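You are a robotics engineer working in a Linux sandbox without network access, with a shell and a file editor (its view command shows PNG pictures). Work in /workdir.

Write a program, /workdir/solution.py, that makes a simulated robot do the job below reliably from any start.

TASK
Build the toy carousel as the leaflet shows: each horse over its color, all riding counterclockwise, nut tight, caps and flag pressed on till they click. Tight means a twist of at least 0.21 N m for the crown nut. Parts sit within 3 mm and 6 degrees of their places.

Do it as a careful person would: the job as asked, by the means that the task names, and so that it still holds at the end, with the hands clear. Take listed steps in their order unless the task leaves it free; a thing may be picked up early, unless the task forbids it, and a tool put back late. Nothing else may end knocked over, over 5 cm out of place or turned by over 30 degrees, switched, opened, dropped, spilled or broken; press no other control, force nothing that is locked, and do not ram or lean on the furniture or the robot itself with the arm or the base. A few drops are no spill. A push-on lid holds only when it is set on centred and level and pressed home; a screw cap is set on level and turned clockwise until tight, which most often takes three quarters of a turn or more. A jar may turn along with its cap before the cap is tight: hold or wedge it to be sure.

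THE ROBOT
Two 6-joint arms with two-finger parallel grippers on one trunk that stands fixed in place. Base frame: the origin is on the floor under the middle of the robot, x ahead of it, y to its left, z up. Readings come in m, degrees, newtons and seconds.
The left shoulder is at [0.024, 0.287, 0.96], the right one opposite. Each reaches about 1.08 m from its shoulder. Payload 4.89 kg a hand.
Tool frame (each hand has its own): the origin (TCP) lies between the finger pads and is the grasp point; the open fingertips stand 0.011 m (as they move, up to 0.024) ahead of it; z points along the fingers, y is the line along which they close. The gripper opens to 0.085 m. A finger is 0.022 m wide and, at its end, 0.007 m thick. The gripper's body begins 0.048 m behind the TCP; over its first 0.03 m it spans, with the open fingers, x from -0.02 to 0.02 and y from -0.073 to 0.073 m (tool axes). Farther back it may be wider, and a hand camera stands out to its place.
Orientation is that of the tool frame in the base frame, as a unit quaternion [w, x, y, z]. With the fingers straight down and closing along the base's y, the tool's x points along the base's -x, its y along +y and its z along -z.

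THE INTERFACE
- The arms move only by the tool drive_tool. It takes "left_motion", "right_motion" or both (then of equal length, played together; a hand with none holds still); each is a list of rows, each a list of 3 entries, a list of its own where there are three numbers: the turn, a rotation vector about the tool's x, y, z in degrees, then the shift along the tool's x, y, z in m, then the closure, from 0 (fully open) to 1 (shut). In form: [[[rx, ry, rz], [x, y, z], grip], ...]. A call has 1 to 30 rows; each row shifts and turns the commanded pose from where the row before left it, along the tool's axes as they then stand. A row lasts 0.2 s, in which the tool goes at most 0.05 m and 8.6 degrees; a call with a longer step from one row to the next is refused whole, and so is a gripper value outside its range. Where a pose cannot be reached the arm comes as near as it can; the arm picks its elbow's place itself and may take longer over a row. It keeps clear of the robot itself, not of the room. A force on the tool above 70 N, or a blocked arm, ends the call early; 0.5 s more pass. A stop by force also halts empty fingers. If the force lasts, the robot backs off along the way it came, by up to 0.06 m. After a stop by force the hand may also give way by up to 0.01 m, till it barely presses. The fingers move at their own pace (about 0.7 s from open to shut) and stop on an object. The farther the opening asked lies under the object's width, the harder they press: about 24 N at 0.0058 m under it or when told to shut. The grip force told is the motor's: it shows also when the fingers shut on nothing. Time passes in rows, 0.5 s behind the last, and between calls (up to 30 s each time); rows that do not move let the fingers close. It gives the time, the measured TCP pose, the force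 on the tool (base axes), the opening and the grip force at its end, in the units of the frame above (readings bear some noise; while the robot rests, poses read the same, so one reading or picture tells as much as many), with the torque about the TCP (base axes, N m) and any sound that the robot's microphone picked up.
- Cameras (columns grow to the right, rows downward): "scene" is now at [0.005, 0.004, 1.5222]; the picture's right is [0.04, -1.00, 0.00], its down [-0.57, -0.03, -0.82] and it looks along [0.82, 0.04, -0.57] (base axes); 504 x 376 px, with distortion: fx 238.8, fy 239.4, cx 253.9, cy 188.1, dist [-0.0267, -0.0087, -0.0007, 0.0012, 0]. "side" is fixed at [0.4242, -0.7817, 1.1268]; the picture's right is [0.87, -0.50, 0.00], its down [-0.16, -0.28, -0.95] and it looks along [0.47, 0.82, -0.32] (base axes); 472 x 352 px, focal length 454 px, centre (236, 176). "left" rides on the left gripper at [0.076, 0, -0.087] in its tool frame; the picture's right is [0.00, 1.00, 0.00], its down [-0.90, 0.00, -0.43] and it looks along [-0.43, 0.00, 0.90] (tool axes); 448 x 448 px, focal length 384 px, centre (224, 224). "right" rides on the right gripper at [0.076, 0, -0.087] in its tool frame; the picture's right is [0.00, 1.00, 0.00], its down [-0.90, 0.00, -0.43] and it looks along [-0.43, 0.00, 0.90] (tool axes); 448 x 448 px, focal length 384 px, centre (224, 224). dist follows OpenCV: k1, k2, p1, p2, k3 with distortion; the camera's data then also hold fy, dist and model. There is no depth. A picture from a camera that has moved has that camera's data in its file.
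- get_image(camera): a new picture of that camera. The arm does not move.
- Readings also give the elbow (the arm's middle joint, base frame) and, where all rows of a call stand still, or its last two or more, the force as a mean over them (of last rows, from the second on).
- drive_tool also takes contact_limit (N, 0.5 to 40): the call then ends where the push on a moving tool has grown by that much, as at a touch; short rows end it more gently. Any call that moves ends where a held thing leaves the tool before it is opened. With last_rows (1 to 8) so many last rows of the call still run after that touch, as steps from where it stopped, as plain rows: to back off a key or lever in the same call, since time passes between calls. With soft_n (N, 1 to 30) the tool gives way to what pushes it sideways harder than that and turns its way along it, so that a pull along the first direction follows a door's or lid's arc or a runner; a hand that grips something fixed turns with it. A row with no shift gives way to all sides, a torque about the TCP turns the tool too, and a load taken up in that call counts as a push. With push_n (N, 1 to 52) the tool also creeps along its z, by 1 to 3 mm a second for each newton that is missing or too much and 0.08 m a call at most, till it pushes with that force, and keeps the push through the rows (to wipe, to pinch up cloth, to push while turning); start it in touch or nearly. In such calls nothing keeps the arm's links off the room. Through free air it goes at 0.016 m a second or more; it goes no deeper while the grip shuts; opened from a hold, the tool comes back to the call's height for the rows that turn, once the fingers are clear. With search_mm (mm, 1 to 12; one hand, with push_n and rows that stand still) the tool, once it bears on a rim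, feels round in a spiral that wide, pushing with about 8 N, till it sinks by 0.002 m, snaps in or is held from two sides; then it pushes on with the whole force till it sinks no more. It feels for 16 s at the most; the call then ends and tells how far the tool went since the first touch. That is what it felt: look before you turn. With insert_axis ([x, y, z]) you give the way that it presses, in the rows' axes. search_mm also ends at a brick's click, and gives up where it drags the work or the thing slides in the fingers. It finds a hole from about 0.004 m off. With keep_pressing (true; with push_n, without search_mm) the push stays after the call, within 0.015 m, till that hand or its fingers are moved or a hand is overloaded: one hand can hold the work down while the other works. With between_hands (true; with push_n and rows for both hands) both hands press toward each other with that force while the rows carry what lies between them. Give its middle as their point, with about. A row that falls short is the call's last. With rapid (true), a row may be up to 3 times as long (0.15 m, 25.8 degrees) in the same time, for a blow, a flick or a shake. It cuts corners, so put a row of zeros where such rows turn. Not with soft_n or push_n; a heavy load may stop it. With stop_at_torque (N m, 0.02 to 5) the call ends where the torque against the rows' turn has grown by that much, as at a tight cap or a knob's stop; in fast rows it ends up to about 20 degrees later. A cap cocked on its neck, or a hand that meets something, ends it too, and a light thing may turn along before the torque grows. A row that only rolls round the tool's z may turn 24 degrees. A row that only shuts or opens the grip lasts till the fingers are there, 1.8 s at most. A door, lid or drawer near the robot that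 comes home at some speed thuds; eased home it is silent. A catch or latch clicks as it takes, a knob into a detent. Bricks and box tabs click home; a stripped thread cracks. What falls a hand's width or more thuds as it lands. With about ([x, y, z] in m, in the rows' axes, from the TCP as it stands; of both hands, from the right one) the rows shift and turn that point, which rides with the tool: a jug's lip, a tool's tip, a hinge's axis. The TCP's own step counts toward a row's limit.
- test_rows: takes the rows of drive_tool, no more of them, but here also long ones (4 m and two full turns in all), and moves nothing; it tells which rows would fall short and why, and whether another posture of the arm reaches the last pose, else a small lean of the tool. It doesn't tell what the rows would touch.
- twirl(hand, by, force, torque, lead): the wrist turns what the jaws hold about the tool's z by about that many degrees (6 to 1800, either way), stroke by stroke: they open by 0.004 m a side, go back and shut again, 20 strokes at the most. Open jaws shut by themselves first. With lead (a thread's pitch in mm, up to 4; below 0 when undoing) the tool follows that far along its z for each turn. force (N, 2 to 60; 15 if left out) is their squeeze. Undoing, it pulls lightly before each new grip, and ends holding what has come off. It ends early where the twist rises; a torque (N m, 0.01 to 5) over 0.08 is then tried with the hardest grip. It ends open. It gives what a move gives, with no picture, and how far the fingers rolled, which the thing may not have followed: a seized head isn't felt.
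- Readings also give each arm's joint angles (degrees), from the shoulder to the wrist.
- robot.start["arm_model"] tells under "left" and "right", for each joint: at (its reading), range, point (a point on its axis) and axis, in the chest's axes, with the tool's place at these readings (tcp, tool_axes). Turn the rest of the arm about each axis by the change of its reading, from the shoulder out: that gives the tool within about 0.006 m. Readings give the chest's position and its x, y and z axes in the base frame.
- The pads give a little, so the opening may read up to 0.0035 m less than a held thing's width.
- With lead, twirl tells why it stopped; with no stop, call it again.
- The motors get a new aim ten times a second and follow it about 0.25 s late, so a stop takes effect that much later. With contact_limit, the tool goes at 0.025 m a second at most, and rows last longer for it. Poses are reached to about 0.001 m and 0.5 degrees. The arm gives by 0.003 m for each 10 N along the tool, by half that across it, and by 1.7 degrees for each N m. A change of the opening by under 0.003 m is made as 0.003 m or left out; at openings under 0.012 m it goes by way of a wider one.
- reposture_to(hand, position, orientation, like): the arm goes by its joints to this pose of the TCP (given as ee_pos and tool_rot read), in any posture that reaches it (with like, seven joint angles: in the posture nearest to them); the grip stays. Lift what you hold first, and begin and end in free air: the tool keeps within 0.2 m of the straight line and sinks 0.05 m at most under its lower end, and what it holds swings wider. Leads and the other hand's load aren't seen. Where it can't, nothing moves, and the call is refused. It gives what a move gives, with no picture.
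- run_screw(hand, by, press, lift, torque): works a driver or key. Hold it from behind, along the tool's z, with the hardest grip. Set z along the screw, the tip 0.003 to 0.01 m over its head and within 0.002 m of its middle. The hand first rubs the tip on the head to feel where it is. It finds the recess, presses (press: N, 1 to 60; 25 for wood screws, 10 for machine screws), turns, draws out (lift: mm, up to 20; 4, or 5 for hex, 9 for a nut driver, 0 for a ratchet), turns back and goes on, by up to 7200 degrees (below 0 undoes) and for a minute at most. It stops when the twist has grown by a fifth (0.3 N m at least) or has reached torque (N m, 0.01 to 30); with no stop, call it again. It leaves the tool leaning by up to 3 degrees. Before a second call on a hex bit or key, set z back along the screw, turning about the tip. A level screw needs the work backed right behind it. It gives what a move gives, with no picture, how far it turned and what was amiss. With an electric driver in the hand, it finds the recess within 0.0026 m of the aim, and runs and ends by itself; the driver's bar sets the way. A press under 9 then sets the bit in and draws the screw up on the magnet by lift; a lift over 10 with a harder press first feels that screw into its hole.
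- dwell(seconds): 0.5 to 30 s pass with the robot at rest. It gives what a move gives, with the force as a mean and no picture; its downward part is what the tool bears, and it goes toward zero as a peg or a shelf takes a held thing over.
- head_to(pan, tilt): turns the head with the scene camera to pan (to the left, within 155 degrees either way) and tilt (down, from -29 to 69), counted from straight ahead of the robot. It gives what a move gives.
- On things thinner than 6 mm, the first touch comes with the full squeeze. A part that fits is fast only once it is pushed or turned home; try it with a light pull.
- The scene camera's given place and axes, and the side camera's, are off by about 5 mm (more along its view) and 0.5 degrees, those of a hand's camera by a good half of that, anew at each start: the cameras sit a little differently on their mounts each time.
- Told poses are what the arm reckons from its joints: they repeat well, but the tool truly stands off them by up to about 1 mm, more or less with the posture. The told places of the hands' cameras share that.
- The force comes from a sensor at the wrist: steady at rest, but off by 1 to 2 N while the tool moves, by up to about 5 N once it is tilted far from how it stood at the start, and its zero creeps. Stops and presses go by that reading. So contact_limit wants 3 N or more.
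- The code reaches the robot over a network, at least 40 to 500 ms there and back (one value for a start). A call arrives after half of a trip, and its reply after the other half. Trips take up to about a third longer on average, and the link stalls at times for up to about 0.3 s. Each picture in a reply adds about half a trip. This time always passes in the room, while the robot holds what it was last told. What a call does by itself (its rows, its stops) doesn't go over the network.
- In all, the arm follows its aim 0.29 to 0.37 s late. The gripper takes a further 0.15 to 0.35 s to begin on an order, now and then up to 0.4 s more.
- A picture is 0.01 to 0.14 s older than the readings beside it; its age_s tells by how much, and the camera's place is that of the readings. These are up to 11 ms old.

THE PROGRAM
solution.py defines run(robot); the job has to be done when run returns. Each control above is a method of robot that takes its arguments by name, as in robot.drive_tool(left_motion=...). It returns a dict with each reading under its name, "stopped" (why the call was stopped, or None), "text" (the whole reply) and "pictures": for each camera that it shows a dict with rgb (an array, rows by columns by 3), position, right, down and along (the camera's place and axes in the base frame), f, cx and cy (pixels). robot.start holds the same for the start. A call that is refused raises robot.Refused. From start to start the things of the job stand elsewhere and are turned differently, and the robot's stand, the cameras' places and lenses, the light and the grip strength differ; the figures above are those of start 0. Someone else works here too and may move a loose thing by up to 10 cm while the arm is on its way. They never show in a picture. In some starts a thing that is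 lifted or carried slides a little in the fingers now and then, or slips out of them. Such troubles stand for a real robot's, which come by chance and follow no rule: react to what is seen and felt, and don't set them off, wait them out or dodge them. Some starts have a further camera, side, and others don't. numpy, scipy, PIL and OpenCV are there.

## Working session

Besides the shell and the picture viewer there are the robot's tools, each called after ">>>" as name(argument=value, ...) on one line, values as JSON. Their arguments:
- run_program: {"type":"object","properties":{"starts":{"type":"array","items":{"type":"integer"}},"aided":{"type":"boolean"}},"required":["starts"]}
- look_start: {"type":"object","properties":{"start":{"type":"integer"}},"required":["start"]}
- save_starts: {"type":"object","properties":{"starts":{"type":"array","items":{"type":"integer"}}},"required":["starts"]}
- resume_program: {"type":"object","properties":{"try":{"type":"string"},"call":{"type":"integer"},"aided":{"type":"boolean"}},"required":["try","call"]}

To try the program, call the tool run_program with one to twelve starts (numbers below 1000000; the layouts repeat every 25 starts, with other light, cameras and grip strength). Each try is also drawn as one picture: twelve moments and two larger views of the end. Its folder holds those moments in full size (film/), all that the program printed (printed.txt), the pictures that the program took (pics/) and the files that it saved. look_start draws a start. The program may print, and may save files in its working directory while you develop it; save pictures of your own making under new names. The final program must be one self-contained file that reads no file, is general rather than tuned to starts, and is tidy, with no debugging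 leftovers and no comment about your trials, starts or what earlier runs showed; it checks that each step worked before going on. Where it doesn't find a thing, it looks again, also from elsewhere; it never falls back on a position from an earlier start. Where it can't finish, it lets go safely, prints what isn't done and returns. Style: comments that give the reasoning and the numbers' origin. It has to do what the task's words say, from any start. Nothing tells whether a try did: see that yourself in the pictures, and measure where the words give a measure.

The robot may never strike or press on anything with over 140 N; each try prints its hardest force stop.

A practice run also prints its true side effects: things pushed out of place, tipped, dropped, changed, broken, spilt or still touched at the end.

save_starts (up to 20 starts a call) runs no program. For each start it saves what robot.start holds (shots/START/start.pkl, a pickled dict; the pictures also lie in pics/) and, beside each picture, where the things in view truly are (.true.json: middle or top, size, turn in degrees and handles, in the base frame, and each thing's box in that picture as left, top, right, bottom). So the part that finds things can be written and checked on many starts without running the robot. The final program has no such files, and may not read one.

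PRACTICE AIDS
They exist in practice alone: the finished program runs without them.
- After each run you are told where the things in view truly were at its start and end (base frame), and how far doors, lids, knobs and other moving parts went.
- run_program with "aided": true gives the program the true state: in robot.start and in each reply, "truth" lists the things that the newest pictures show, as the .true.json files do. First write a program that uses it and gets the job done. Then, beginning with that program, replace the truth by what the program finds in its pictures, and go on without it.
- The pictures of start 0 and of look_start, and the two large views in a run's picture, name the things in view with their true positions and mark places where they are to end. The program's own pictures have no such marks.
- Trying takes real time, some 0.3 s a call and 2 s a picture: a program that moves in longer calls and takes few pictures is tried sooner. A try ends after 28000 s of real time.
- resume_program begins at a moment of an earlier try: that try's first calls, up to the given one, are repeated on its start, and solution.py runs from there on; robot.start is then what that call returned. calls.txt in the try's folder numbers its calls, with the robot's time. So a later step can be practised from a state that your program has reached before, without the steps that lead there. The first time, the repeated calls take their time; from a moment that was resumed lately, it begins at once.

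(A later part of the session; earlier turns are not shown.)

```bash
cd /workdir; cat src/g_job.py
```

```text
# ---------------------------------------------------------------------------------------
# The job.
# ---------------------------------------------------------------------------------------

HOVER = 0.06            # the hand looks at a part from this far above its grasp,
ABOVE = 0.025           # and at a pin with the part held this far above it
CREEP = 2 * MM          # a row's step where a touch is due: it then ends at under 10 N
TOUCH = 4               # N; the force reading is off by 1 to 2 N in motion
HARDEST = 56            # N; push fits take 45 N at the most
TWIST = 0.3             # N m; well over the 0.21 asked, as the reading is off by about 0.05
PITCH = 1.25            # mm, of the rod's thread
FASTENED = ('cap', 'nut', 'flag')
SEARCHED = ('pole', 'nut', 'flag')      # these are held stiffly enough to be rubbed about
# Offsets for a part that has caught: a widening spiral whose steps cross its middle.
PECKS = np.array([k ** 0.6 * np.array([np.cos(2.6 * k), np.sin(2.6 * k), 0])
                  for k in range(10)]) * 0.9 * MM


class Job:
    def __init__(self, robot):
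        self.robot = robot
        self.world = Planner(robot)
        self.lookout = Lookout(robot, self.world)
        self.deck = self.world.deck

    def mounted(self, kind):
        return [part for part in self.world.kind(kind) if part.on is self.deck]

    def persist(self, step, kind):
        """Call a step till it tells that all is done; after trouble, look and try anew."""
        troubles = 0
        for _ in range(40):
            try:
                self.empty_hands()
                self.lookout.find_lost(kind, 'rack' if kind == 'pole' else kind)
                if step(kind):
                    return
            except (Trouble, self.robot.Refused) as trouble:
                troubles += 1
                print(f'Trouble: {trouble}')
                if troubles > 7:
                    raise
        raise Trouble('no headway')

    def build(self):
        self.lookout.survey()
        for kind in STEPS:
            # The deck can be carried by its rod only till the canopy is on.
            if kind in ('column', 'canopy'):
                self.persist(self.bring_near, 'deck')
            self.persist(self.mount_next, kind)
            if kind == 'cap':
                self.persist(self.true_up, kind)

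    # -- Taking and setting down --------------------------------------------------------

    def reach_for(self, move):
        """Hover over the part till it is seen to lie still, then go down round it."""
        world, arm, part = self.world, move.arm, move.part
        opening = min(move.width + ROOM, WIDE_OPEN)
        for _ in range(3):
            before = part.pose
            world.go(arm, moved(part.pose @ inv(move.grasp), HOVER * UP), opening)
            self.lookout.look(arm, part)
            if part.lost or part.on and part.on.lost:
                raise Trouble(f'the {part.name} is not where it was')
            if lean(before) > 20:
                # However far it is seen to be rolled, the closing line stays level.
                roll = spin(turn_of(inv(before) @ part.pose)[2])
                move.grasp, move.to = move.grasp @ roll, move.to @ roll
            if norm(part.pose[:3, 3] - before[:3, 3]) < 4 * MM:
                break
        else:
            raise Trouble(f'the {part.name} keeps moving')
        T = part.pose @ inv(move.grasp)
        posts = world.posts(part, *world.pole_at(part.pose))
        if np.isinf(world.rate(arm, T[None], (opening,), posts, margin=0)):
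            raise Trouble(f'the {part.name} has to be taken in another way')
        self.descend(arm, T)

    def descend(self, arm, T):
        arm.play(arm.line(moved(T, 0.03 * UP), 0.02))
        if arm.play(arm.line(T, 4 * MM), touch=TOUCH + 1) and arm.aim[2, 3] > T[2, 3] + 3 * MM:
            raise Trouble('the fingers met something on their way down')

    def pick(self, move):
        arm, part = move.arm, move.part
        self.reach_for(move)
        arm.set_opening(0)
        width = arm.read('gripper_width')
        if not 0.8 * move.width - 1.5 * MM < width < move.width + 4 * MM:
            arm.set_opening(min(move.width + ROOM, WIDE_OPEN))
            raise Trouble(f'the fingers missed the {part.name}')
        # The pads centre the part and square it up; what is left of the arm's error is a
        # turn about the closing line and a shift across it.
        error = inv(arm.measured()) @ part.pose @ inv(move.grasp)
        arm.taken = pose(turn_of(error) * (0, 1, 0), error[:3, 3] * (1, 0, 1)) @ move.grasp
        arm.load, arm.grasp, arm.width = part, arm.taken, width
        arm.origin, part.on = (part.pose, part.on), None

    def release(self, arm):
        part = arm.load
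        self.world.relocate(part, arm.measured() @ arm.grasp)
        arm.load = None
        arm.set_opening(min(arm.width + RELEASE, WIDE_OPEN))

    def put_down(self, arm, to):
        """Lower the held part till the table takes it."""
        world, part = self.world, arm.load
        to = moved(to, (world.table - put(to, part.shape.corners)[:, 2].min()) * UP)
        world.go(arm, moved(to @ inv(arm.grasp), 0.02 * UP))
        self.lookout.look(arm)
        T = to @ inv(arm.grasp)
        arm.play(arm.line(moved(T, 0.02 * UP)))
        arm.play(arm.line(moved(T, -3 * MM * UP), CREEP), touch=TOUCH)
        self.release(arm)
        world.relocate(part, moved(part.pose, (to[2, 3] - part.pose[2, 3]) * UP))

    def put_away(self, arm):
        """Lay the held part on a free spot, as it was taken; a pole goes back in the rack."""
        world, part = self.world, arm.load
        was, holder = arm.origin
        if holder is world.rack and not holder.lost:
            world.go(arm, moved(was @ inv(arm.grasp), 0.04 * UP))
            view = self.lookout.look(arm)
            if not holder.lost and self.lower(arm, was, moved(was, 19 * MM * UP), view.tool):
                self.release(arm)
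                part.on = holder
                return
        T = stood_up(was) if lean(was) < 20 else was
        stops = [set_down(part.shape, spin(heading) @ T, spot)
                 for spot in world.spots(part) for heading in range(0, 360, 45)]
        cost = world.rate(arm, np.reshape(stops, (-1, 4, 4)) @ inv(arm.grasp),
                          (arm.width, arm.width + RELEASE), world.posts(), 0.03, -3 * MM)
        if not np.isfinite(cost).any():
            raise Trouble(f'there is no place to put the {part.name} down')
        self.put_down(arm, stops[cost.argmin()])
        part.lost = part.fallen = part.kind == 'pole'

    def empty_hands(self):
        """After trouble: note what has fallen, and put away what is still held."""
        for arm in self.world.arms:
            part = arm.load
            if part and arm.holds():
                self.put_away(arm)
            elif part:
                T = arm.measured() @ arm.grasp
                T = set_down(part.shape, T, np.r_[T[:2, 3], self.world.table])
                self.world.relocate(part, T)
                arm.load, part.lost, part.fallen = None, True, part is not self.deck
                self.robot.dwell(seconds=2)     # it may still be rolling
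                arm.set_opening(min(arm.width + RELEASE, WIDE_OPEN))

    # -- Mounting -------------------------------------------------------------------------

    def mount_next(self, kind):
        """Mount one more part of a kind, or make the last one fast. True when all are done."""
        world = self.world
        for part in self.mounted(kind):
            if kind in FASTENED and not part.fast and part.tries < (7 if kind == 'nut' else 3):
                if kind != 'flag' or not self.set_right(part):
                    part.tries += 1
                    (self.tighten if kind == 'nut' else self.press)(part)
                return False
        loose = [part for part in world.kind(kind) if part.on is not self.deck]
        if not loose:
            return True
        move, disc = self.choose(kind, loose)
        if kind == 'canopy' and not move.is_relay:
            # Once held, it hides the whole carousel from the camera.
            if self.lookout.visit(move.arm, self.deck.pose[:3, 3] + 0.12 * UP, 0.24):
                self.lookout.look(move.arm)
        self.pick(move)
        move.part.disc = disc
        if move.is_relay:
            self.put_down(move.arm, move.to)
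        else:
            self.insert(move.arm, move.to)
        return False

    def choose(self, kind, loose):
        """The next carry. The far discs come first, while nothing stands before them."""
        world, deck = self.world, self.deck
        taken = [part.disc for part in self.mounted(kind)]
        discs = [None] if len(world.kind(kind)) == 1 else sorted(
            (c for c in COLOURS if c not in taken), key=lambda c: -(deck.pose @ SEATS[c])[0, 3])
        rise, plans = (STEPS[kind][1] + 15) * MM, []
        for way, disc in product((world.direct, world.relay), discs):
            move = cheapest(way(part, deck.pose @ seat_of(kind, disc), rise)
                            for part in loose if kind != 'horse' or part.colour == disc)
            if move and move.cost < GOOD + 10 * move.is_relay:
                return move, disc
            plans += [(move, disc)] if move else []
        if not plans:
            raise Trouble(f'no way was found to bring a {kind} to its place')
        return min(plans, key=lambda plan: plan[0].cost)

    def target(self, part, to, view):
        """The held part's pose at its seat, and where it first meets the pin's tip or the
        hole. A round part keeps the heading of the pose to."""
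        seat = self.deck.pose @ seat_of(part.kind, part.disc)
        if part.shape.is_round:
            seat = moved(to, seat[:3, 3] - to[:3, 3])
        if part.disc is None:
            seat = moved(seat, np.r_[self.lookout.rod_top(view)[:2] - seat[:2, 3], 0])
        entry = moved(seat, STEPS[part.kind][1] * MM * UP)
        for pole in self.world.pole_at(seat):
            entry[:2, 3] = put(pole.pose, POLE.height * UP[None])[0, :2]
        return seat, entry

    def hover(self, arm, to):
        """Hold the part over its entry, so high that the pin still shows past it, and look
        till it is seen to be there. Gives the seat, the entry and the tool's pose."""
        world, part = self.world, arm.load
        seat, entry = self.target(part, to, None)
        for _ in range(4):
            # If the carousel was moved, a round part may have to be turned to suit the arm.
            turns = wrap(HEADINGS) if part.shape.is_round else np.zeros(1)
            cost = abs(turns) / 4 + world.rate(
                arm, seat @ spin(turns) @ inv(arm.grasp), (arm.width, arm.width + RELEASE),
                world.posts(*world.pole_at(seat)), entry[2, 3] - seat[2, 3], 0)
            if np.isinf(cost.min()):
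                raise Trouble(f'the {part.name} does not get to its place as it is held')
            turn = spin(turns[cost.argmin()])
            T = moved(entry @ turn, ABOVE * UP) @ inv(arm.grasp)
            if norm(T[:2, 3] - arm.aim[:2, 3]) < 0.01 and norm(turn_of(inv(T) @ arm.aim)) < 8:
                arm.play(arm.line(T, 0.01))
            else:
                world.go(arm, T)
            view = self.lookout.look(arm, *world.pole_at(seat))
            if self.lookout.anchor().lost:
                raise Trouble('the carousel is not where it was')
            seat, entry = self.target(part, seat @ turn, view)
            if (norm(part.pose[:2, 3] - entry[:2, 3]) < 3 * MM
                    and norm(turn_of(inv(part.pose) @ entry)) < 1.5):
                break
        return seat, entry, view.tool

    def insert(self, arm, to):
        part = arm.load
        part.clicks = self.clicks()
        for _ in range(3):
            to, entry, tool = self.hover(arm, to)
            if self.lower(arm, to, entry, tool):
                break
        else:
            raise Trouble(f'the {part.name} does not go on')
        if part.kind == 'cap':
            # Held, it stays level and its pole upright; at about 20 N the fingers slide.
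            self.push(arm, part, 20, 5 * MM)
        if part.kind == 'horse':
            self.rock_back(arm, to)
        self.release(arm)
        part.on, part.tries = self.deck, 0
        part.pose = moved(to, (self.world.set_on(part)[2, 3] - to[2, 3]) * UP)
        self.confirm(arm, part)

    def lower(self, arm, seat, entry, tool):
        """Bring the held part from over its entry down to its seat; True if it got there,
        else it is drawn back. tool is the tool's pose as the last picture told it."""
        depth, rest = entry[2, 3] - seat[2, 3], STEPS[arm.load.kind][2] * MM
        if self.engage(arm, moved(arm.aim, entry[:3, 3] - (tool @ arm.grasp)[:3, 3]), entry):
            # A leaning pole is met at its tip, and then drawn upright.
            if norm(seat[:2, 3] - entry[:2, 3]) > 0.5 * MM:
                arm.nudge(np.r_[seat[:2, 3] - entry[:2, 3], 0], CREEP)
            # A long part rubs on its pin with up to 8 N, and may catch on the rod's steps.
            for attempt, limit in enumerate((6, 8, 10, 10, 12, 12)):
                if arm.height(seat) < rest + 2.5 * MM:
                    return True
                if attempt:
                    # Rubbed to and fro under a light push, it drops as it crosses the middle.
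                    arm.play([moved(arm.aim, 0.65 * by - 1.5 * MM * UP)
                              for by in np.repeat(PECKS[7::-1], 2, axis=0)])
                arm.nudge(-(arm.height(seat) + 2 * MM) * UP, CREEP, limit + 4 * (depth > 0.03))
            # It may only have slid in the fingers; from so near, its weight takes it home.
            if arm.height(seat) < min(depth - 3 * MM, 14 * MM):
                return True
        arm.nudge((ABOVE - arm.height(entry)) * UP, 5 * MM)
        return False

    def engage(self, arm, start, entry):
        """Get the held part's bore over its pin, or a pole into its hole. By the pictures it
        is at its entry when the tool is at start, but they err by up to 2 mm."""
        def sinks(limit):
            arm.nudge((start[2, 3] - 8 * MM - arm.aim[2, 3]) * UP, CREEP, limit)
            return arm.height(entry) < -3 * MM

        kind = arm.load.kind
        for attempt, offset in enumerate(PECKS):
            arm.nudge(np.r_[(start[:3, 3] + offset - arm.aim[:3, 3])[:2], 0], 0.01)
            if sinks(TOUCH):
                return True
            early = arm.height(entry)
            if early > 12 * MM:
                return False
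            if early > 1 * MM and attempt == 0:
                # It hangs lower than was thought. If it was seen in the fingers, it is that
                # much farther along the camera's line of sight.
                sight = (arm.aim @ arm.grasp)[:3, 3] - put(arm.aim, CAMERA_PLACE[None])[0]
                by = -early * (UP if kind == 'pole' else sight / sight[2])
                arm.taken = arm.grasp = inv(arm.aim) @ moved(arm.aim @ arm.grasp, by)
                start = moved(start, -by)
            if kind in SEARCHED:
                # A firmer push comes first: it may be on the slope of the mouth already.
                if not sinks(2 * TOUCH):
                    arm.feel_for_hole()
                return arm.height(entry) < -3 * MM
            # It is lifted for each new try, since rubbing would only drag a pole along.
            arm.nudge(3 * MM * UP)
        return False

    def rock_back(self, arm, seat):
        """A horse is heavier in front and tips its pole forward as far as the hole lets it.
        Drawn back once, it levers the pole's foot to the front of the hole, and itself comes
        to the back of its play on the pole. Then both stay upright."""
        unloaded = moved(arm.aim, (arm.read('ee_pos')[2] - arm.aim[2, 3]) * UP)
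        arm.play([moved(unloaded, -back * MM * seat[:3, 0])
                  for back in (0, 2, 3.5, 3.5, 3.5, 2.6, 1.7, 0.8)])

    def confirm(self, arm, part):
        """See that a part which was let go sits where it should."""
        arm.play(arm.through(self.world.climb(arm, arm.aim, 0.045)[1:], arm.aim))
        fit = self.lookout.look(arm, part).fits.get(part)
        if fit and fit.share > 0.5 and fit.support < 0.3 and fit.count > 15:
            part.on, part.lost, part.fallen, part.fast = None, True, True, False
            raise Trouble(f'the {part.name} did not stay in its place')

    # -- Making fast ----------------------------------------------------------------------

    def clicks(self):
        return sum(arm.clicks for arm in self.world.arms)

    def push(self, arm, part, most, travel):
        """Press down, harder step by step, till the part clicks, the force is the most
        allowed or the hand has gone so far."""
        # The arm gives twice as much along the tool as across it. The aim allows for that and
        # keeps the hand in its place, for a pole under load leans wherever it is let.
        step = arm.aim[:3, :3] @ (GIVE * -8 * arm.aim[2, :3])
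        start = arm.read('ee_pos')
        for _ in range(16):
            gone, force = start - arm.read('ee_pos'), arm.read('wrist_force') - arm.idle_force
            part.fast = self.clicks() > part.clicks
            if part.fast or force[2] > most or gone[2] > travel:
                return
            arm.play([moved(arm.aim, step + 0.7 * gone * (1, 1, 0))], rest=3)

    def press(self, part):
        """Push a cap or the flag home with the fingertips. On the flag they stand 7 mm
        apart, astride its staff and pennant."""
        world, is_flag = self.world, part.kind == 'flag'
        opening, top = (7 * MM, 16.6 * MM) if is_flag else (0.0, CAP.height)
        headings = bearing(part.pose[:2, 0]) + (np.array([0, 180]) if is_flag else HEADINGS)
        # A leaning hand bears with the lower edge of its tips, which are 22 mm wide.
        T = np.concatenate([tool_at((0, 0, top), headings, tilt)
                            @ shift(np.sign(tilt) * 10.5 * MM, 0, -fingertip(opening))
                            for tilt in (0, *range(10, 50, 5), -10, -20, -30)])
        posts = world.posts(part, *world.pole_at(part.pose))
        best = world.best_pose(moved(T, part.pose[:3, 3]), (opening,), posts, 0.03)
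        if best is None:
            raise Trouble(f'no hand gets at the {part.name}')
        arm, T, before = *best, part.pose[:3, 3]
        world.go(arm, moved(T, 0.035 * UP), opening)
        self.lookout.look(arm, part)
        if self.lookout.anchor().lost or norm(part.pose[:3, 3] - before) > 8 * MM:
            return
        arm.play(arm.line(moved(T, part.pose[:3, 3] - before + 8 * MM * UP), 0.01), rest=4)
        if arm.nudge(-16 * MM * UP, CREEP, TOUCH):
            self.push(arm, part, HARDEST, 8 * MM)
        self.confirm(arm, part)
        part.fast = self.clicks() > part.clicks

    def over_rod(self, deck_pose, height):
        """Upright tool poses on the rod's axis, with the tips that far over the table."""
        return tool_at(deck_pose[:3, 3] + (height + fingertip(27 * MM)) * UP, HEADINGS)

    def tighten(self, nut):
        """Screw the nut down by two more turns, or till it is tight."""
        world, opening = self.world, 27 * MM + ROOM
        T = self.over_rod(self.deck.pose, nut.pose[2, 3] - self.deck.pose[2, 3] + 3 * MM)
        best = world.best_pose(T, (opening,), world.posts(), 0.0)
        if best is None:
            raise Trouble('no hand gets upright over the nut')
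        arm, T = best
        world.go(arm, world.raised(arm, T, 0.04), opening)
        view = self.lookout.look(arm, nut)
        if self.lookout.anchor().lost or norm(self.deck.pose[:2, 3] - T[:2, 3]) > 8 * MM:
            return
        place = np.r_[self.lookout.rod_top(view)[:2], nut.pose[2, 3] + 3 * MM + fingertip(27 * MM)]
        T = moved(T, place - T[:3, 3])
        arm.play(arm.through(world.climb(arm, T, 0.02)[:0:-1], arm.aim))
        if arm.play(arm.line(T, CREEP), touch=TOUCH) and arm.aim[2, 3] > T[2, 3] + 3 * MM:
            raise Trouble('the fingers met something on their way down')
        stop = arm.note(self.robot.twirl(hand=arm.name, by=720, lead=PITCH, torque=TWIST))
        nut.pose = moved(nut.pose, (arm.measured()[2, 3] - T[2, 3]) * UP)
        arm.aim = arm.measured()
        arm.set_opening(opening)
        self.confirm(arm, nut)
        gap = nut.pose[2, 3] - self.deck.pose[2, 3] - STEPS['nut'][0] * MM
        nut.fast = 'torque asked for' in (stop or '') and gap < 2.5 * MM

    def true_up(self, _):
        """Look the horses over while they can still be got at. True if all stood right."""
        self.lookout.inspect(self.mounted('horse'))
        return not any([self.set_right(horse) for horse in self.mounted('horse')])

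    def set_right(self, part):
        """Take a mounted part anew if it is turned by over 3 degrees, or leans so far that a
        cap on it is over 2.5 mm off (the job allows 6 and 3). Tells whether it did."""
        world, to = self.world, self.world.set_on(part)
        is_off = abs(turn_of(inv(part.pose) @ to)[2]) > 3 or lean(part.pose) > 1.5
        move = is_off and part.nudges < 4 and world.carry(part, part.pose, to, 0)
        if not move:
            return False
        part.nudges += 1
        self.reach_for(move)
        arm, to = move.arm, world.set_on(part)
        arm.set_opening(0)
        arm.play(np.array(arm.line(to, CREEP, part.pose)) @ inv(move.grasp))
        if part.kind == 'horse':
            self.rock_back(arm, to)
        arm.set_opening(move.width + RELEASE)
        part.pose = to
        self.confirm(arm, part)
        return True

    def bring_near(self, _):
        """The nut is turned with the hand upright over the rod. If the deck stands too far off
        for that, it is carried the least way that will do; small things in that way go first."""
        world, deck = self.world, self.deck

        def in_reach(T, elbow):
            poses = self.over_rod(T, ROD_END.height - 10 * MM)
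            return any((arm.reaches(joints) & (joints[:, 2] > elbow)).any()
                       for arm in world.arms for joints in [arm.joints(poses)])

        def in_the_way(T):
            return [p for p in world.parts if p is not deck and p.on is None and p.pose is not None
                    and (norm(p.posts()[:, :2] - T[:2, 3]) - p.posts()[:, 3]).min() < 0.118]

        def cost(T):
            far = norm(T[:2, 3] - deck.pose[:2, 3])
            return far + (far > 0.045) + sum(0.015 if p.shape.radius < 0.06 else 2
                                             for p in in_the_way(T))

        if in_reach(deck.pose, 15):
            return True
        places = [moved(deck.pose, np.r_[by, 0])
                  for by in grid((-0.16, -0.08), (0, 0.085), 0.008).reshape(-1, 2)]
        to = min((T for T in places if in_reach(T, 20)), key=cost, default=deck.pose)
        part, stops = deck, [to]
        for part in in_the_way(to)[:1]:
            world.caution = [deck.posts(to)]
            stops = [set_down(part.shape, part.pose, spot) for spot in world.spots(part)]
            world.caution = []
        move = cheapest(world.carry(part, part.pose, T, 0.03) for T in stops)
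        if move is None or to is deck.pose:
            return True
        self.pick(move)
        self.put_down(move.arm, to if part is deck else move.to)
        return False

    def finish(self):
        """Let go of everything, get clear, and tell what isn't done."""
        try:
            self.empty_hands()
            for arm in self.world.arms:
                self.world.park(arm)
        except (Trouble, self.robot.Refused) as trouble:
            print(f'Not done: getting the hands clear, as {trouble}.')
        for kind in STEPS:
            parts = self.world.kind(kind)
            left = [p for p in parts if p.on is not self.deck or kind in FASTENED and not p.fast]
            if left:
                print(f'Not done: {kind} ({len(left)} of {len(parts)}).')


def run(robot):
    job = Job(robot)
    try:
        job.build()
    except (Trouble, robot.Refused) as trouble:
        print(f'Giving up: {trouble}')
    job.finish()
```

```bash
cd /workdir; cat src/f_look.py
```

```text
# ---------------------------------------------------------------------------------------
# Keeping track: every picture is checked against all that should show in it.
# ---------------------------------------------------------------------------------------

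# Tool poses (x, y to the arm's own side, height over the table, heading, tilt) from which a
# hand's camera takes in its half of all that the arms can reach.
LOOKOUTS = ((0.66, 0.14, 0.32, 0, 0), (0.66, 0.44, 0.32, 0, 0), (0.83, 0.42, 0.31, 10, 8),
            (0.82, 0.15, 0.31, -10, 8))
# Headings and tilts that see the deck from all sides, for finding the camera's error.
AROUND = ((-80, 0), (-45, 25), (0, 35), (45, 25), (80, 0), (0, 0))
# No loose part stands taller than 0.115 m.
UNKNOWN_GROUND = np.array([0.8, 0, 0.115, 0.8])


class Lookout:
    def __init__(self, robot, world):
        self.robot, self.world = robot, world

    def others(self, *without):
        return [(p.shape, p.pose) for p in self.world.parts
                if not (p.lost or p in without or p.on and p.on.lost)]

    def anchor(self):
        """The part by which the carousel is seen from above."""
        return self.world.canopy if self.world.canopy.on else self.world.deck

    def snap(self, arm):
        picture = arm.listen(self.robot.get_image(camera=arm.name))['pictures'][arm.name]
        arm.idle_force = arm.read('wrist_force')
        view = View(picture, arm.eye, arm.read('gripper_width'))
        arm.eye.note(arm.measured(), view.told)
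        if arm.eye.table_colour is None:
            arm.eye.learn_table(view.rgb)
        arm.aim = moved(arm.aim, view.tool[:3, 3] - arm.aim[:3, 3])
        cells = self.world.cells
        pixels = view.project(np.dstack([cells, np.full(cells.shape[:2], self.world.table)]))
        is_table = view.sample(view.odds[..., :1], pixels)[..., 0] > 0.6
        self.world.bare |= view.inside(pixels) & is_table
        return view

    def set_level(self, arm):
        """The arms' heights differ by a millimetre or two; all go by the one at work."""
        world = self.world
        for part in world.parts:
            if part.pose is not None:
                part.pose = moved(part.pose, (arm.eye.table_height - world.table) * UP)
        world.table = arm.eye.table_height

    def look(self, arm, *closely):
        """Take a picture and bring all poses up to date. The anchor and the parts named are
        measured; for other loose things it is enough that they are still there."""
        self.set_level(arm)
        view, anchor = self.snap(arm), self.anchor()
        view.fits = {}
        if arm.load:
            self.measure_grasp(view, arm)
        loose = [p for p in self.world.parts if p.on is None and p is not self.world.deck]
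        for part in dict.fromkeys([anchor, *closely, *loose]):
            if not (part.lost or part is arm.load or part.on and part.on.lost) and view.shows(part):
                self.track(view, part, part is anchor or part in closely)
        for part in self.world.parts:
            if part.lost and not part.fallen:
                self.spot(part, [view])
        return view

    def refit(self, view, part, T, reach=16):
        """The part's fit near T, with the play that it has where it is. One picture tells
        little along its line of sight, so heights are taken from what the part rests on."""
        world, others, pivot = self.world, self.others(part), None
        if part is self.anchor():
            # This height is left a little free, so that the errors of arm and camera are
            # the same for the carousel as for the part in the hand.
            T = moved(T, (world.table - world.deck.pose[2, 3]) * UP)
            free = slack(part, T, 3, 0.8)
        elif part.on is world.rack:
            free, pivot = freedom((1.3, 1.3, 0), (0.5, 0.5, 0)), T[:3, 3]
        elif part.on is world.deck:
            seat = world.deck.pose @ seat_of(part.kind, part.disc)
            T = moved(stood_up(T), np.r_[seat[:2, 3] - T[:2, 3], 0])
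            free = slack(part, T, 0.7, 1.5 * (part.kind == 'nut'))
            if part.disc:
                # A pole leans by up to 3 degrees in its hole, with all that is on it.
                free = freedom((1.5, 1.5, 8 * has_heading(part, T)), (0.4, 0.4, 0))
                pivot = (world.deck.pose @ SEATS[part.disc])[:3, 3] + 20 * MM * UP
        else:
            free = slack(part, T, 4, 0)
        # A horse on its pole can swing all the way round, and a flag roll as it is taken.
        swings = part.kind == 'flag' or part.kind == 'horse' and part.on is world.deck
        fits = []
        for turn in sorted(range(-150, 181, 30), key=abs) if swings else [0]:
            fits.append(Fit([view], part.shape, T @ spin(turn), others, free, reach, pivot))
            if fits[-1].support > (0.9 if part.kind == 'flag' else 0.6) or fits[0].share < 0.4:
                break
        # A pennant seen edge on has no outline to be wrong with, so more edges count for more.
        return max(fits, key=lambda fit: fit.agreement * fit.count ** 0.3)

    def track(self, view, part, closely):
        world = self.world
        if not closely:
            outline = Outline(view, part.shape, part.pose, self.others(part), 4)
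            if outline.share < 0.6 or outline.support(part.pose)[0] > 0.45:
                return
        fit = view.fits[part] = self.refit(view, part, part.pose, 16 if closely else 10)
        if part is self.anchor():
            if fit.support > (0.5 if fit.count > 50 else 0.85) and fit.count > 20:
                world.relocate(world.deck, fit.pose @ inv(part.pose) @ world.deck.pose)
            elif fit.support < 0.5 and fit.count > 50:
                part.lost = True
        elif fit.support > 0.55 and fit.share > 0.3:
            world.relocate(part, fit.pose)
        elif fit.support < 0.35 and fit.share > 0.5 and fit.count > 20:
            part.lost = part.on is not world.deck

    def measure_grasp(self, view, arm):
        """Where the held part truly is: as it was taken, or else slid down and turned about
        the closing line. A held pole mirrors what lies under it, so it is placed by feel."""
        part, closing = arm.load, view.tool[:3, 1]
        axes = np.transpose([np.cross(closing, UP), closing, UP])
        others, fits = self.others(part), []
        for slid in (0, 4, 11) if part.kind != 'pole' else ():
            free = freedom((0.5, 5 if slid else 1.5, 0.7), (0.7, 0.5, 3 if slid else 0.5), axes)
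            fits.append(Fit([view], part.shape, moved(view.tool @ arm.taken, -slid * MM * UP),
                            others, free, 16, view.tool[:3, 3]))
            if fits[-1].support > 0.65 and fits[-1].strain < 3.5:
                break
        best = max(fits, key=lambda fit: fit.agreement - fit.strain ** 2 / 200, default=None)
        if best:
            view.fits[part] = best
        if best and best.support > 0.5:
            arm.grasp = inv(view.tool) @ best.pose
        self.world.relocate(part, view.tool @ arm.grasp)

    def rod_top(self, view):
        """The rod's tip. The canopy has some play on the rod, so where it stands in for the
        deck the tip is measured on its own."""
        T = self.world.deck.pose
        if view and self.world.canopy.on:
            fit = Fit([view], ROD_END, T, self.others(self.world.deck),
                      freedom((0, 0, 0), (0.7, 0.7, 0.4)), 6)
            T = fit.pose if fit.support > 0.6 and fit.count > 20 else T
        return put(T, ROD_END.height * UP[None])[0]

    def spot(self, part, views):
        """Search pictures for a part that stands or lies as it did before, but elsewhere."""
        world = self.world
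        if part.kind == 'pole' and (part.pose is None or lean(part.pose) < 20):
            return False
        carousel = part is world.canopy and part.on
        level = world.table + (STEPS['canopy'][0] * MM if carousel else 0)
        rests = RESTS[part.kind][:5 if part.kind == 'flag' else 1]
        if part.pose is not None and lean(part.pose) > 20:
            rests = [part.pose]
        for view in views:
            fit = search([view], part, self.others(part), level, rests,
                         15 if part is world.deck and part.pose is None else 0)
            if fit:
                self.found(part, fit.pose)
                return True
        return False

    def found(self, part, T):
        world = self.world
        if part is world.rack and part.pose is None:
            for pole, hole in zip(world.kind('pole'), RACK_HOLES):
                pole.pose, pole.on, pole.lost = T @ hole, part, False
        if part.pose is None:
            part.pose = T
        elif part is world.rack and T[:3, 0] @ part.pose[:3, 0] < 0:
            world.relocate(part, T @ spin(180))     # its two ends look alike
        elif part is world.canopy and part.on:
            world.relocate(world.deck, moved(world.deck.pose, T[:3, 3] - part.pose[:3, 3]))
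        else:
            world.relocate(part, T)
        part.lost = part.fallen = False

    def visit(self, arm, target, distance, heading=0.0, tilt=0.0):
        """Bring the arm's camera to bear on a point, if it can get there."""
        T = self.world.viewpoint(arm, target, distance, heading, tilt)
        if T is not None:
            self.world.go(arm, T, WIDE_OPEN)
        return T is not None

    def tour(self, arm):
        """Goes through the arm's lookouts, yielding at each."""
        for x, y, z, heading, tilt in LOOKOUTS:
            place = (x, -arm.side * y, self.world.table + z)
            self.world.go(arm, tool_at(place, -arm.side * heading, tilt), WIDE_OPEN)
            yield

    def survey(self):
        """Each hand finds its camera's error on the deck, then the parts on its side."""
        world = self.world
        world.caution = [UNKNOWN_GROUND + (0, 0, world.table, 0)]
        for arm in world.arms[::-1]:
            self.adjust(arm)
            views = [self.snap(arm) for _ in self.tour(arm)]
            for part in world.parts:
                if part.lost:
                    self.spot(part, views)
        self.find_lost('rack', *STEPS)
        world.caution = []

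    def adjust(self, arm):
        """Calibrates a camera. The views keep wide of the rod and must all agree, as the deck
        may be moved meanwhile."""
        world, deck = self.world, self.world.deck
        for _ in range(4):
            deck.lost = True
            if not any(self.spot(deck, [self.snap(arm)]) for _ in self.tour(arm)):
                continue
            world.caution[1:], views = [deck.posts() + (0, 0, 0, STRAYS)], []
            for heading, tilt in AROUND:
                if self.visit(arm, deck.pose[:3, 3] + DECK_TOP * UP, 0.29, heading, tilt):
                    views.append(self.snap(arm))
                    if Fit(views[-1:], DECK, deck.pose, [], slack(deck, deck.pose, 6, 6),
                           16).support < 0.55:
                        break
            else:
                T, support = calibrate(arm.eye, views, deck.pose)
                if support > 0.65:
                    arm.eye.table_height = T[2, 3]
                    self.set_level(arm)
                    deck.pose = T
                    return
            arm.eye.error = shift()
        raise Trouble('the deck was not found')

    def find_lost(self, *kinds):
        """Find the carousel, what has fallen, and the parts of the kinds named. Other lost
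        things are given a wide berth till they turn up."""
        for part in sorted(self.world.parts, key=lambda part: not part.fallen):
            if part.lost and (part.fallen or part is self.anchor() or part.kind in kinds):
                self.world.caution = [UNKNOWN_GROUND + (0, 0, self.world.table, 0)]
                try:
                    self.find(part)
                finally:
                    self.world.caution = []

    def show(self, point, distance, heading, tilt):
        """The arm that was brought to look at a point; None if neither can."""
        for arm in sorted(self.world.arms, key=lambda arm: norm(point - arm.base)):
            if self.visit(arm, point, distance, heading, tilt):
                return arm
        return None

    def inspect(self, parts):
        """Measure parts on the deck, from as many sides as it takes to see each one well."""
        parts = sorted(parts, key=lambda part: -part.pose[0, 3])
        for heading, tilt in ((0, 10), (50, 10), (-50, 10), (0, 0), (25, 25), (-25, 25)) * 2:
            arm = parts and self.show(parts[0].middle(), 0.22, heading, tilt)
            if arm:
                fits = self.look(arm, *parts).fits
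                if self.anchor().lost:
                    raise Trouble('the carousel is not where it was')
                parts = [part for part in parts if part not in fits
                         or fits[part].support < 0.6 or fits[part].share < 0.6]

    def find(self, part):
        """Look for a part round where it was, from several sides, then all over the table."""
        def sights():
            if part.pose is not None:
                near = np.r_[part.middle()[:2], self.world.table + 0.03]
                for heading, tilt in ((0, -10), (70, 0), (-70, 0), (0, 20)):
                    yield self.show(near, 0.33, heading, tilt)
            for arm in self.world.arms:
                yield from (arm for _ in self.tour(arm))

        for arm in filter(None, sights()):
            view = self.look(arm)
            if part.lost and (part.fallen or part.kind == 'pole') and not self.is_seated(part, view):
                self.examine(part, view)
            if not part.lost:
                return
        raise Trouble(f'the {part.name} was not found')

    def is_seated(self, part, view):
        """A part that slipped when it was on its pin already has slid down to its seat."""
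        deck = self.world.deck
        if part.kind not in STEPS or norm(part.pose[:2, 3] - deck.pose[:2, 3]) > 0.1:
            return False
        part.on = deck
        fit = self.refit(view, part, self.world.set_on(part))
        if fit.support > 0.6 and fit.share > 0.4:
            part.pose, part.lost, part.fallen, deck.lost = fit.pose, False, False, False
        else:
            part.on = None
        return not part.lost

    def examine(self, part, view):
        """A fallen part may lie in any way, on the table or on the deck. One picture often
        can't tell how, so a likely patch of its colour is looked at from three sides."""
        world, others, rests = self.world, self.others(part), RESTS[part.kind]
        for blob in stray_blobs(view, part, others, world.table)[:4]:
            level = world.table + DECK_TOP
            if norm(view.on_level(blob, level + 0.01)[:2] - world.deck.pose[:2, 3]) > 0.1:
                level = world.table
            hints = [Fit([view], part.shape, T, others, slack(part, T, 6, 6), 10)
                     for T in guesses(view, part, others, blob, level, rests)]
            hints = [fit for fit in hints if fit.support > 0.4 and fit.ground > 0.4]
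            if not hints:
                continue
            heart = put(max(hints, key=lambda fit: fit.agreement).pose, part.shape.heart[None])[0]
            arms = (self.show(heart, 0.2 + part.shape.radius, heading, tilt)
                    for heading, tilt in ((0, 0), (65, 15), (-65, 15)))
            views = [self.snap(arm) for arm in arms if arm]
            fits = [Fit(views, part.shape, T, others, freedom((8, 8, 8), (4, 4, 4)), 16)
                    for one in views[:2]
                    for T in guesses(one, part, others, one.project(heart), level, rests)]
            best = max(fits, key=lambda fit: fit.agreement, default=None)
            if best and best.support > 0.55:
                self.found(part, best.pose)
                return
```

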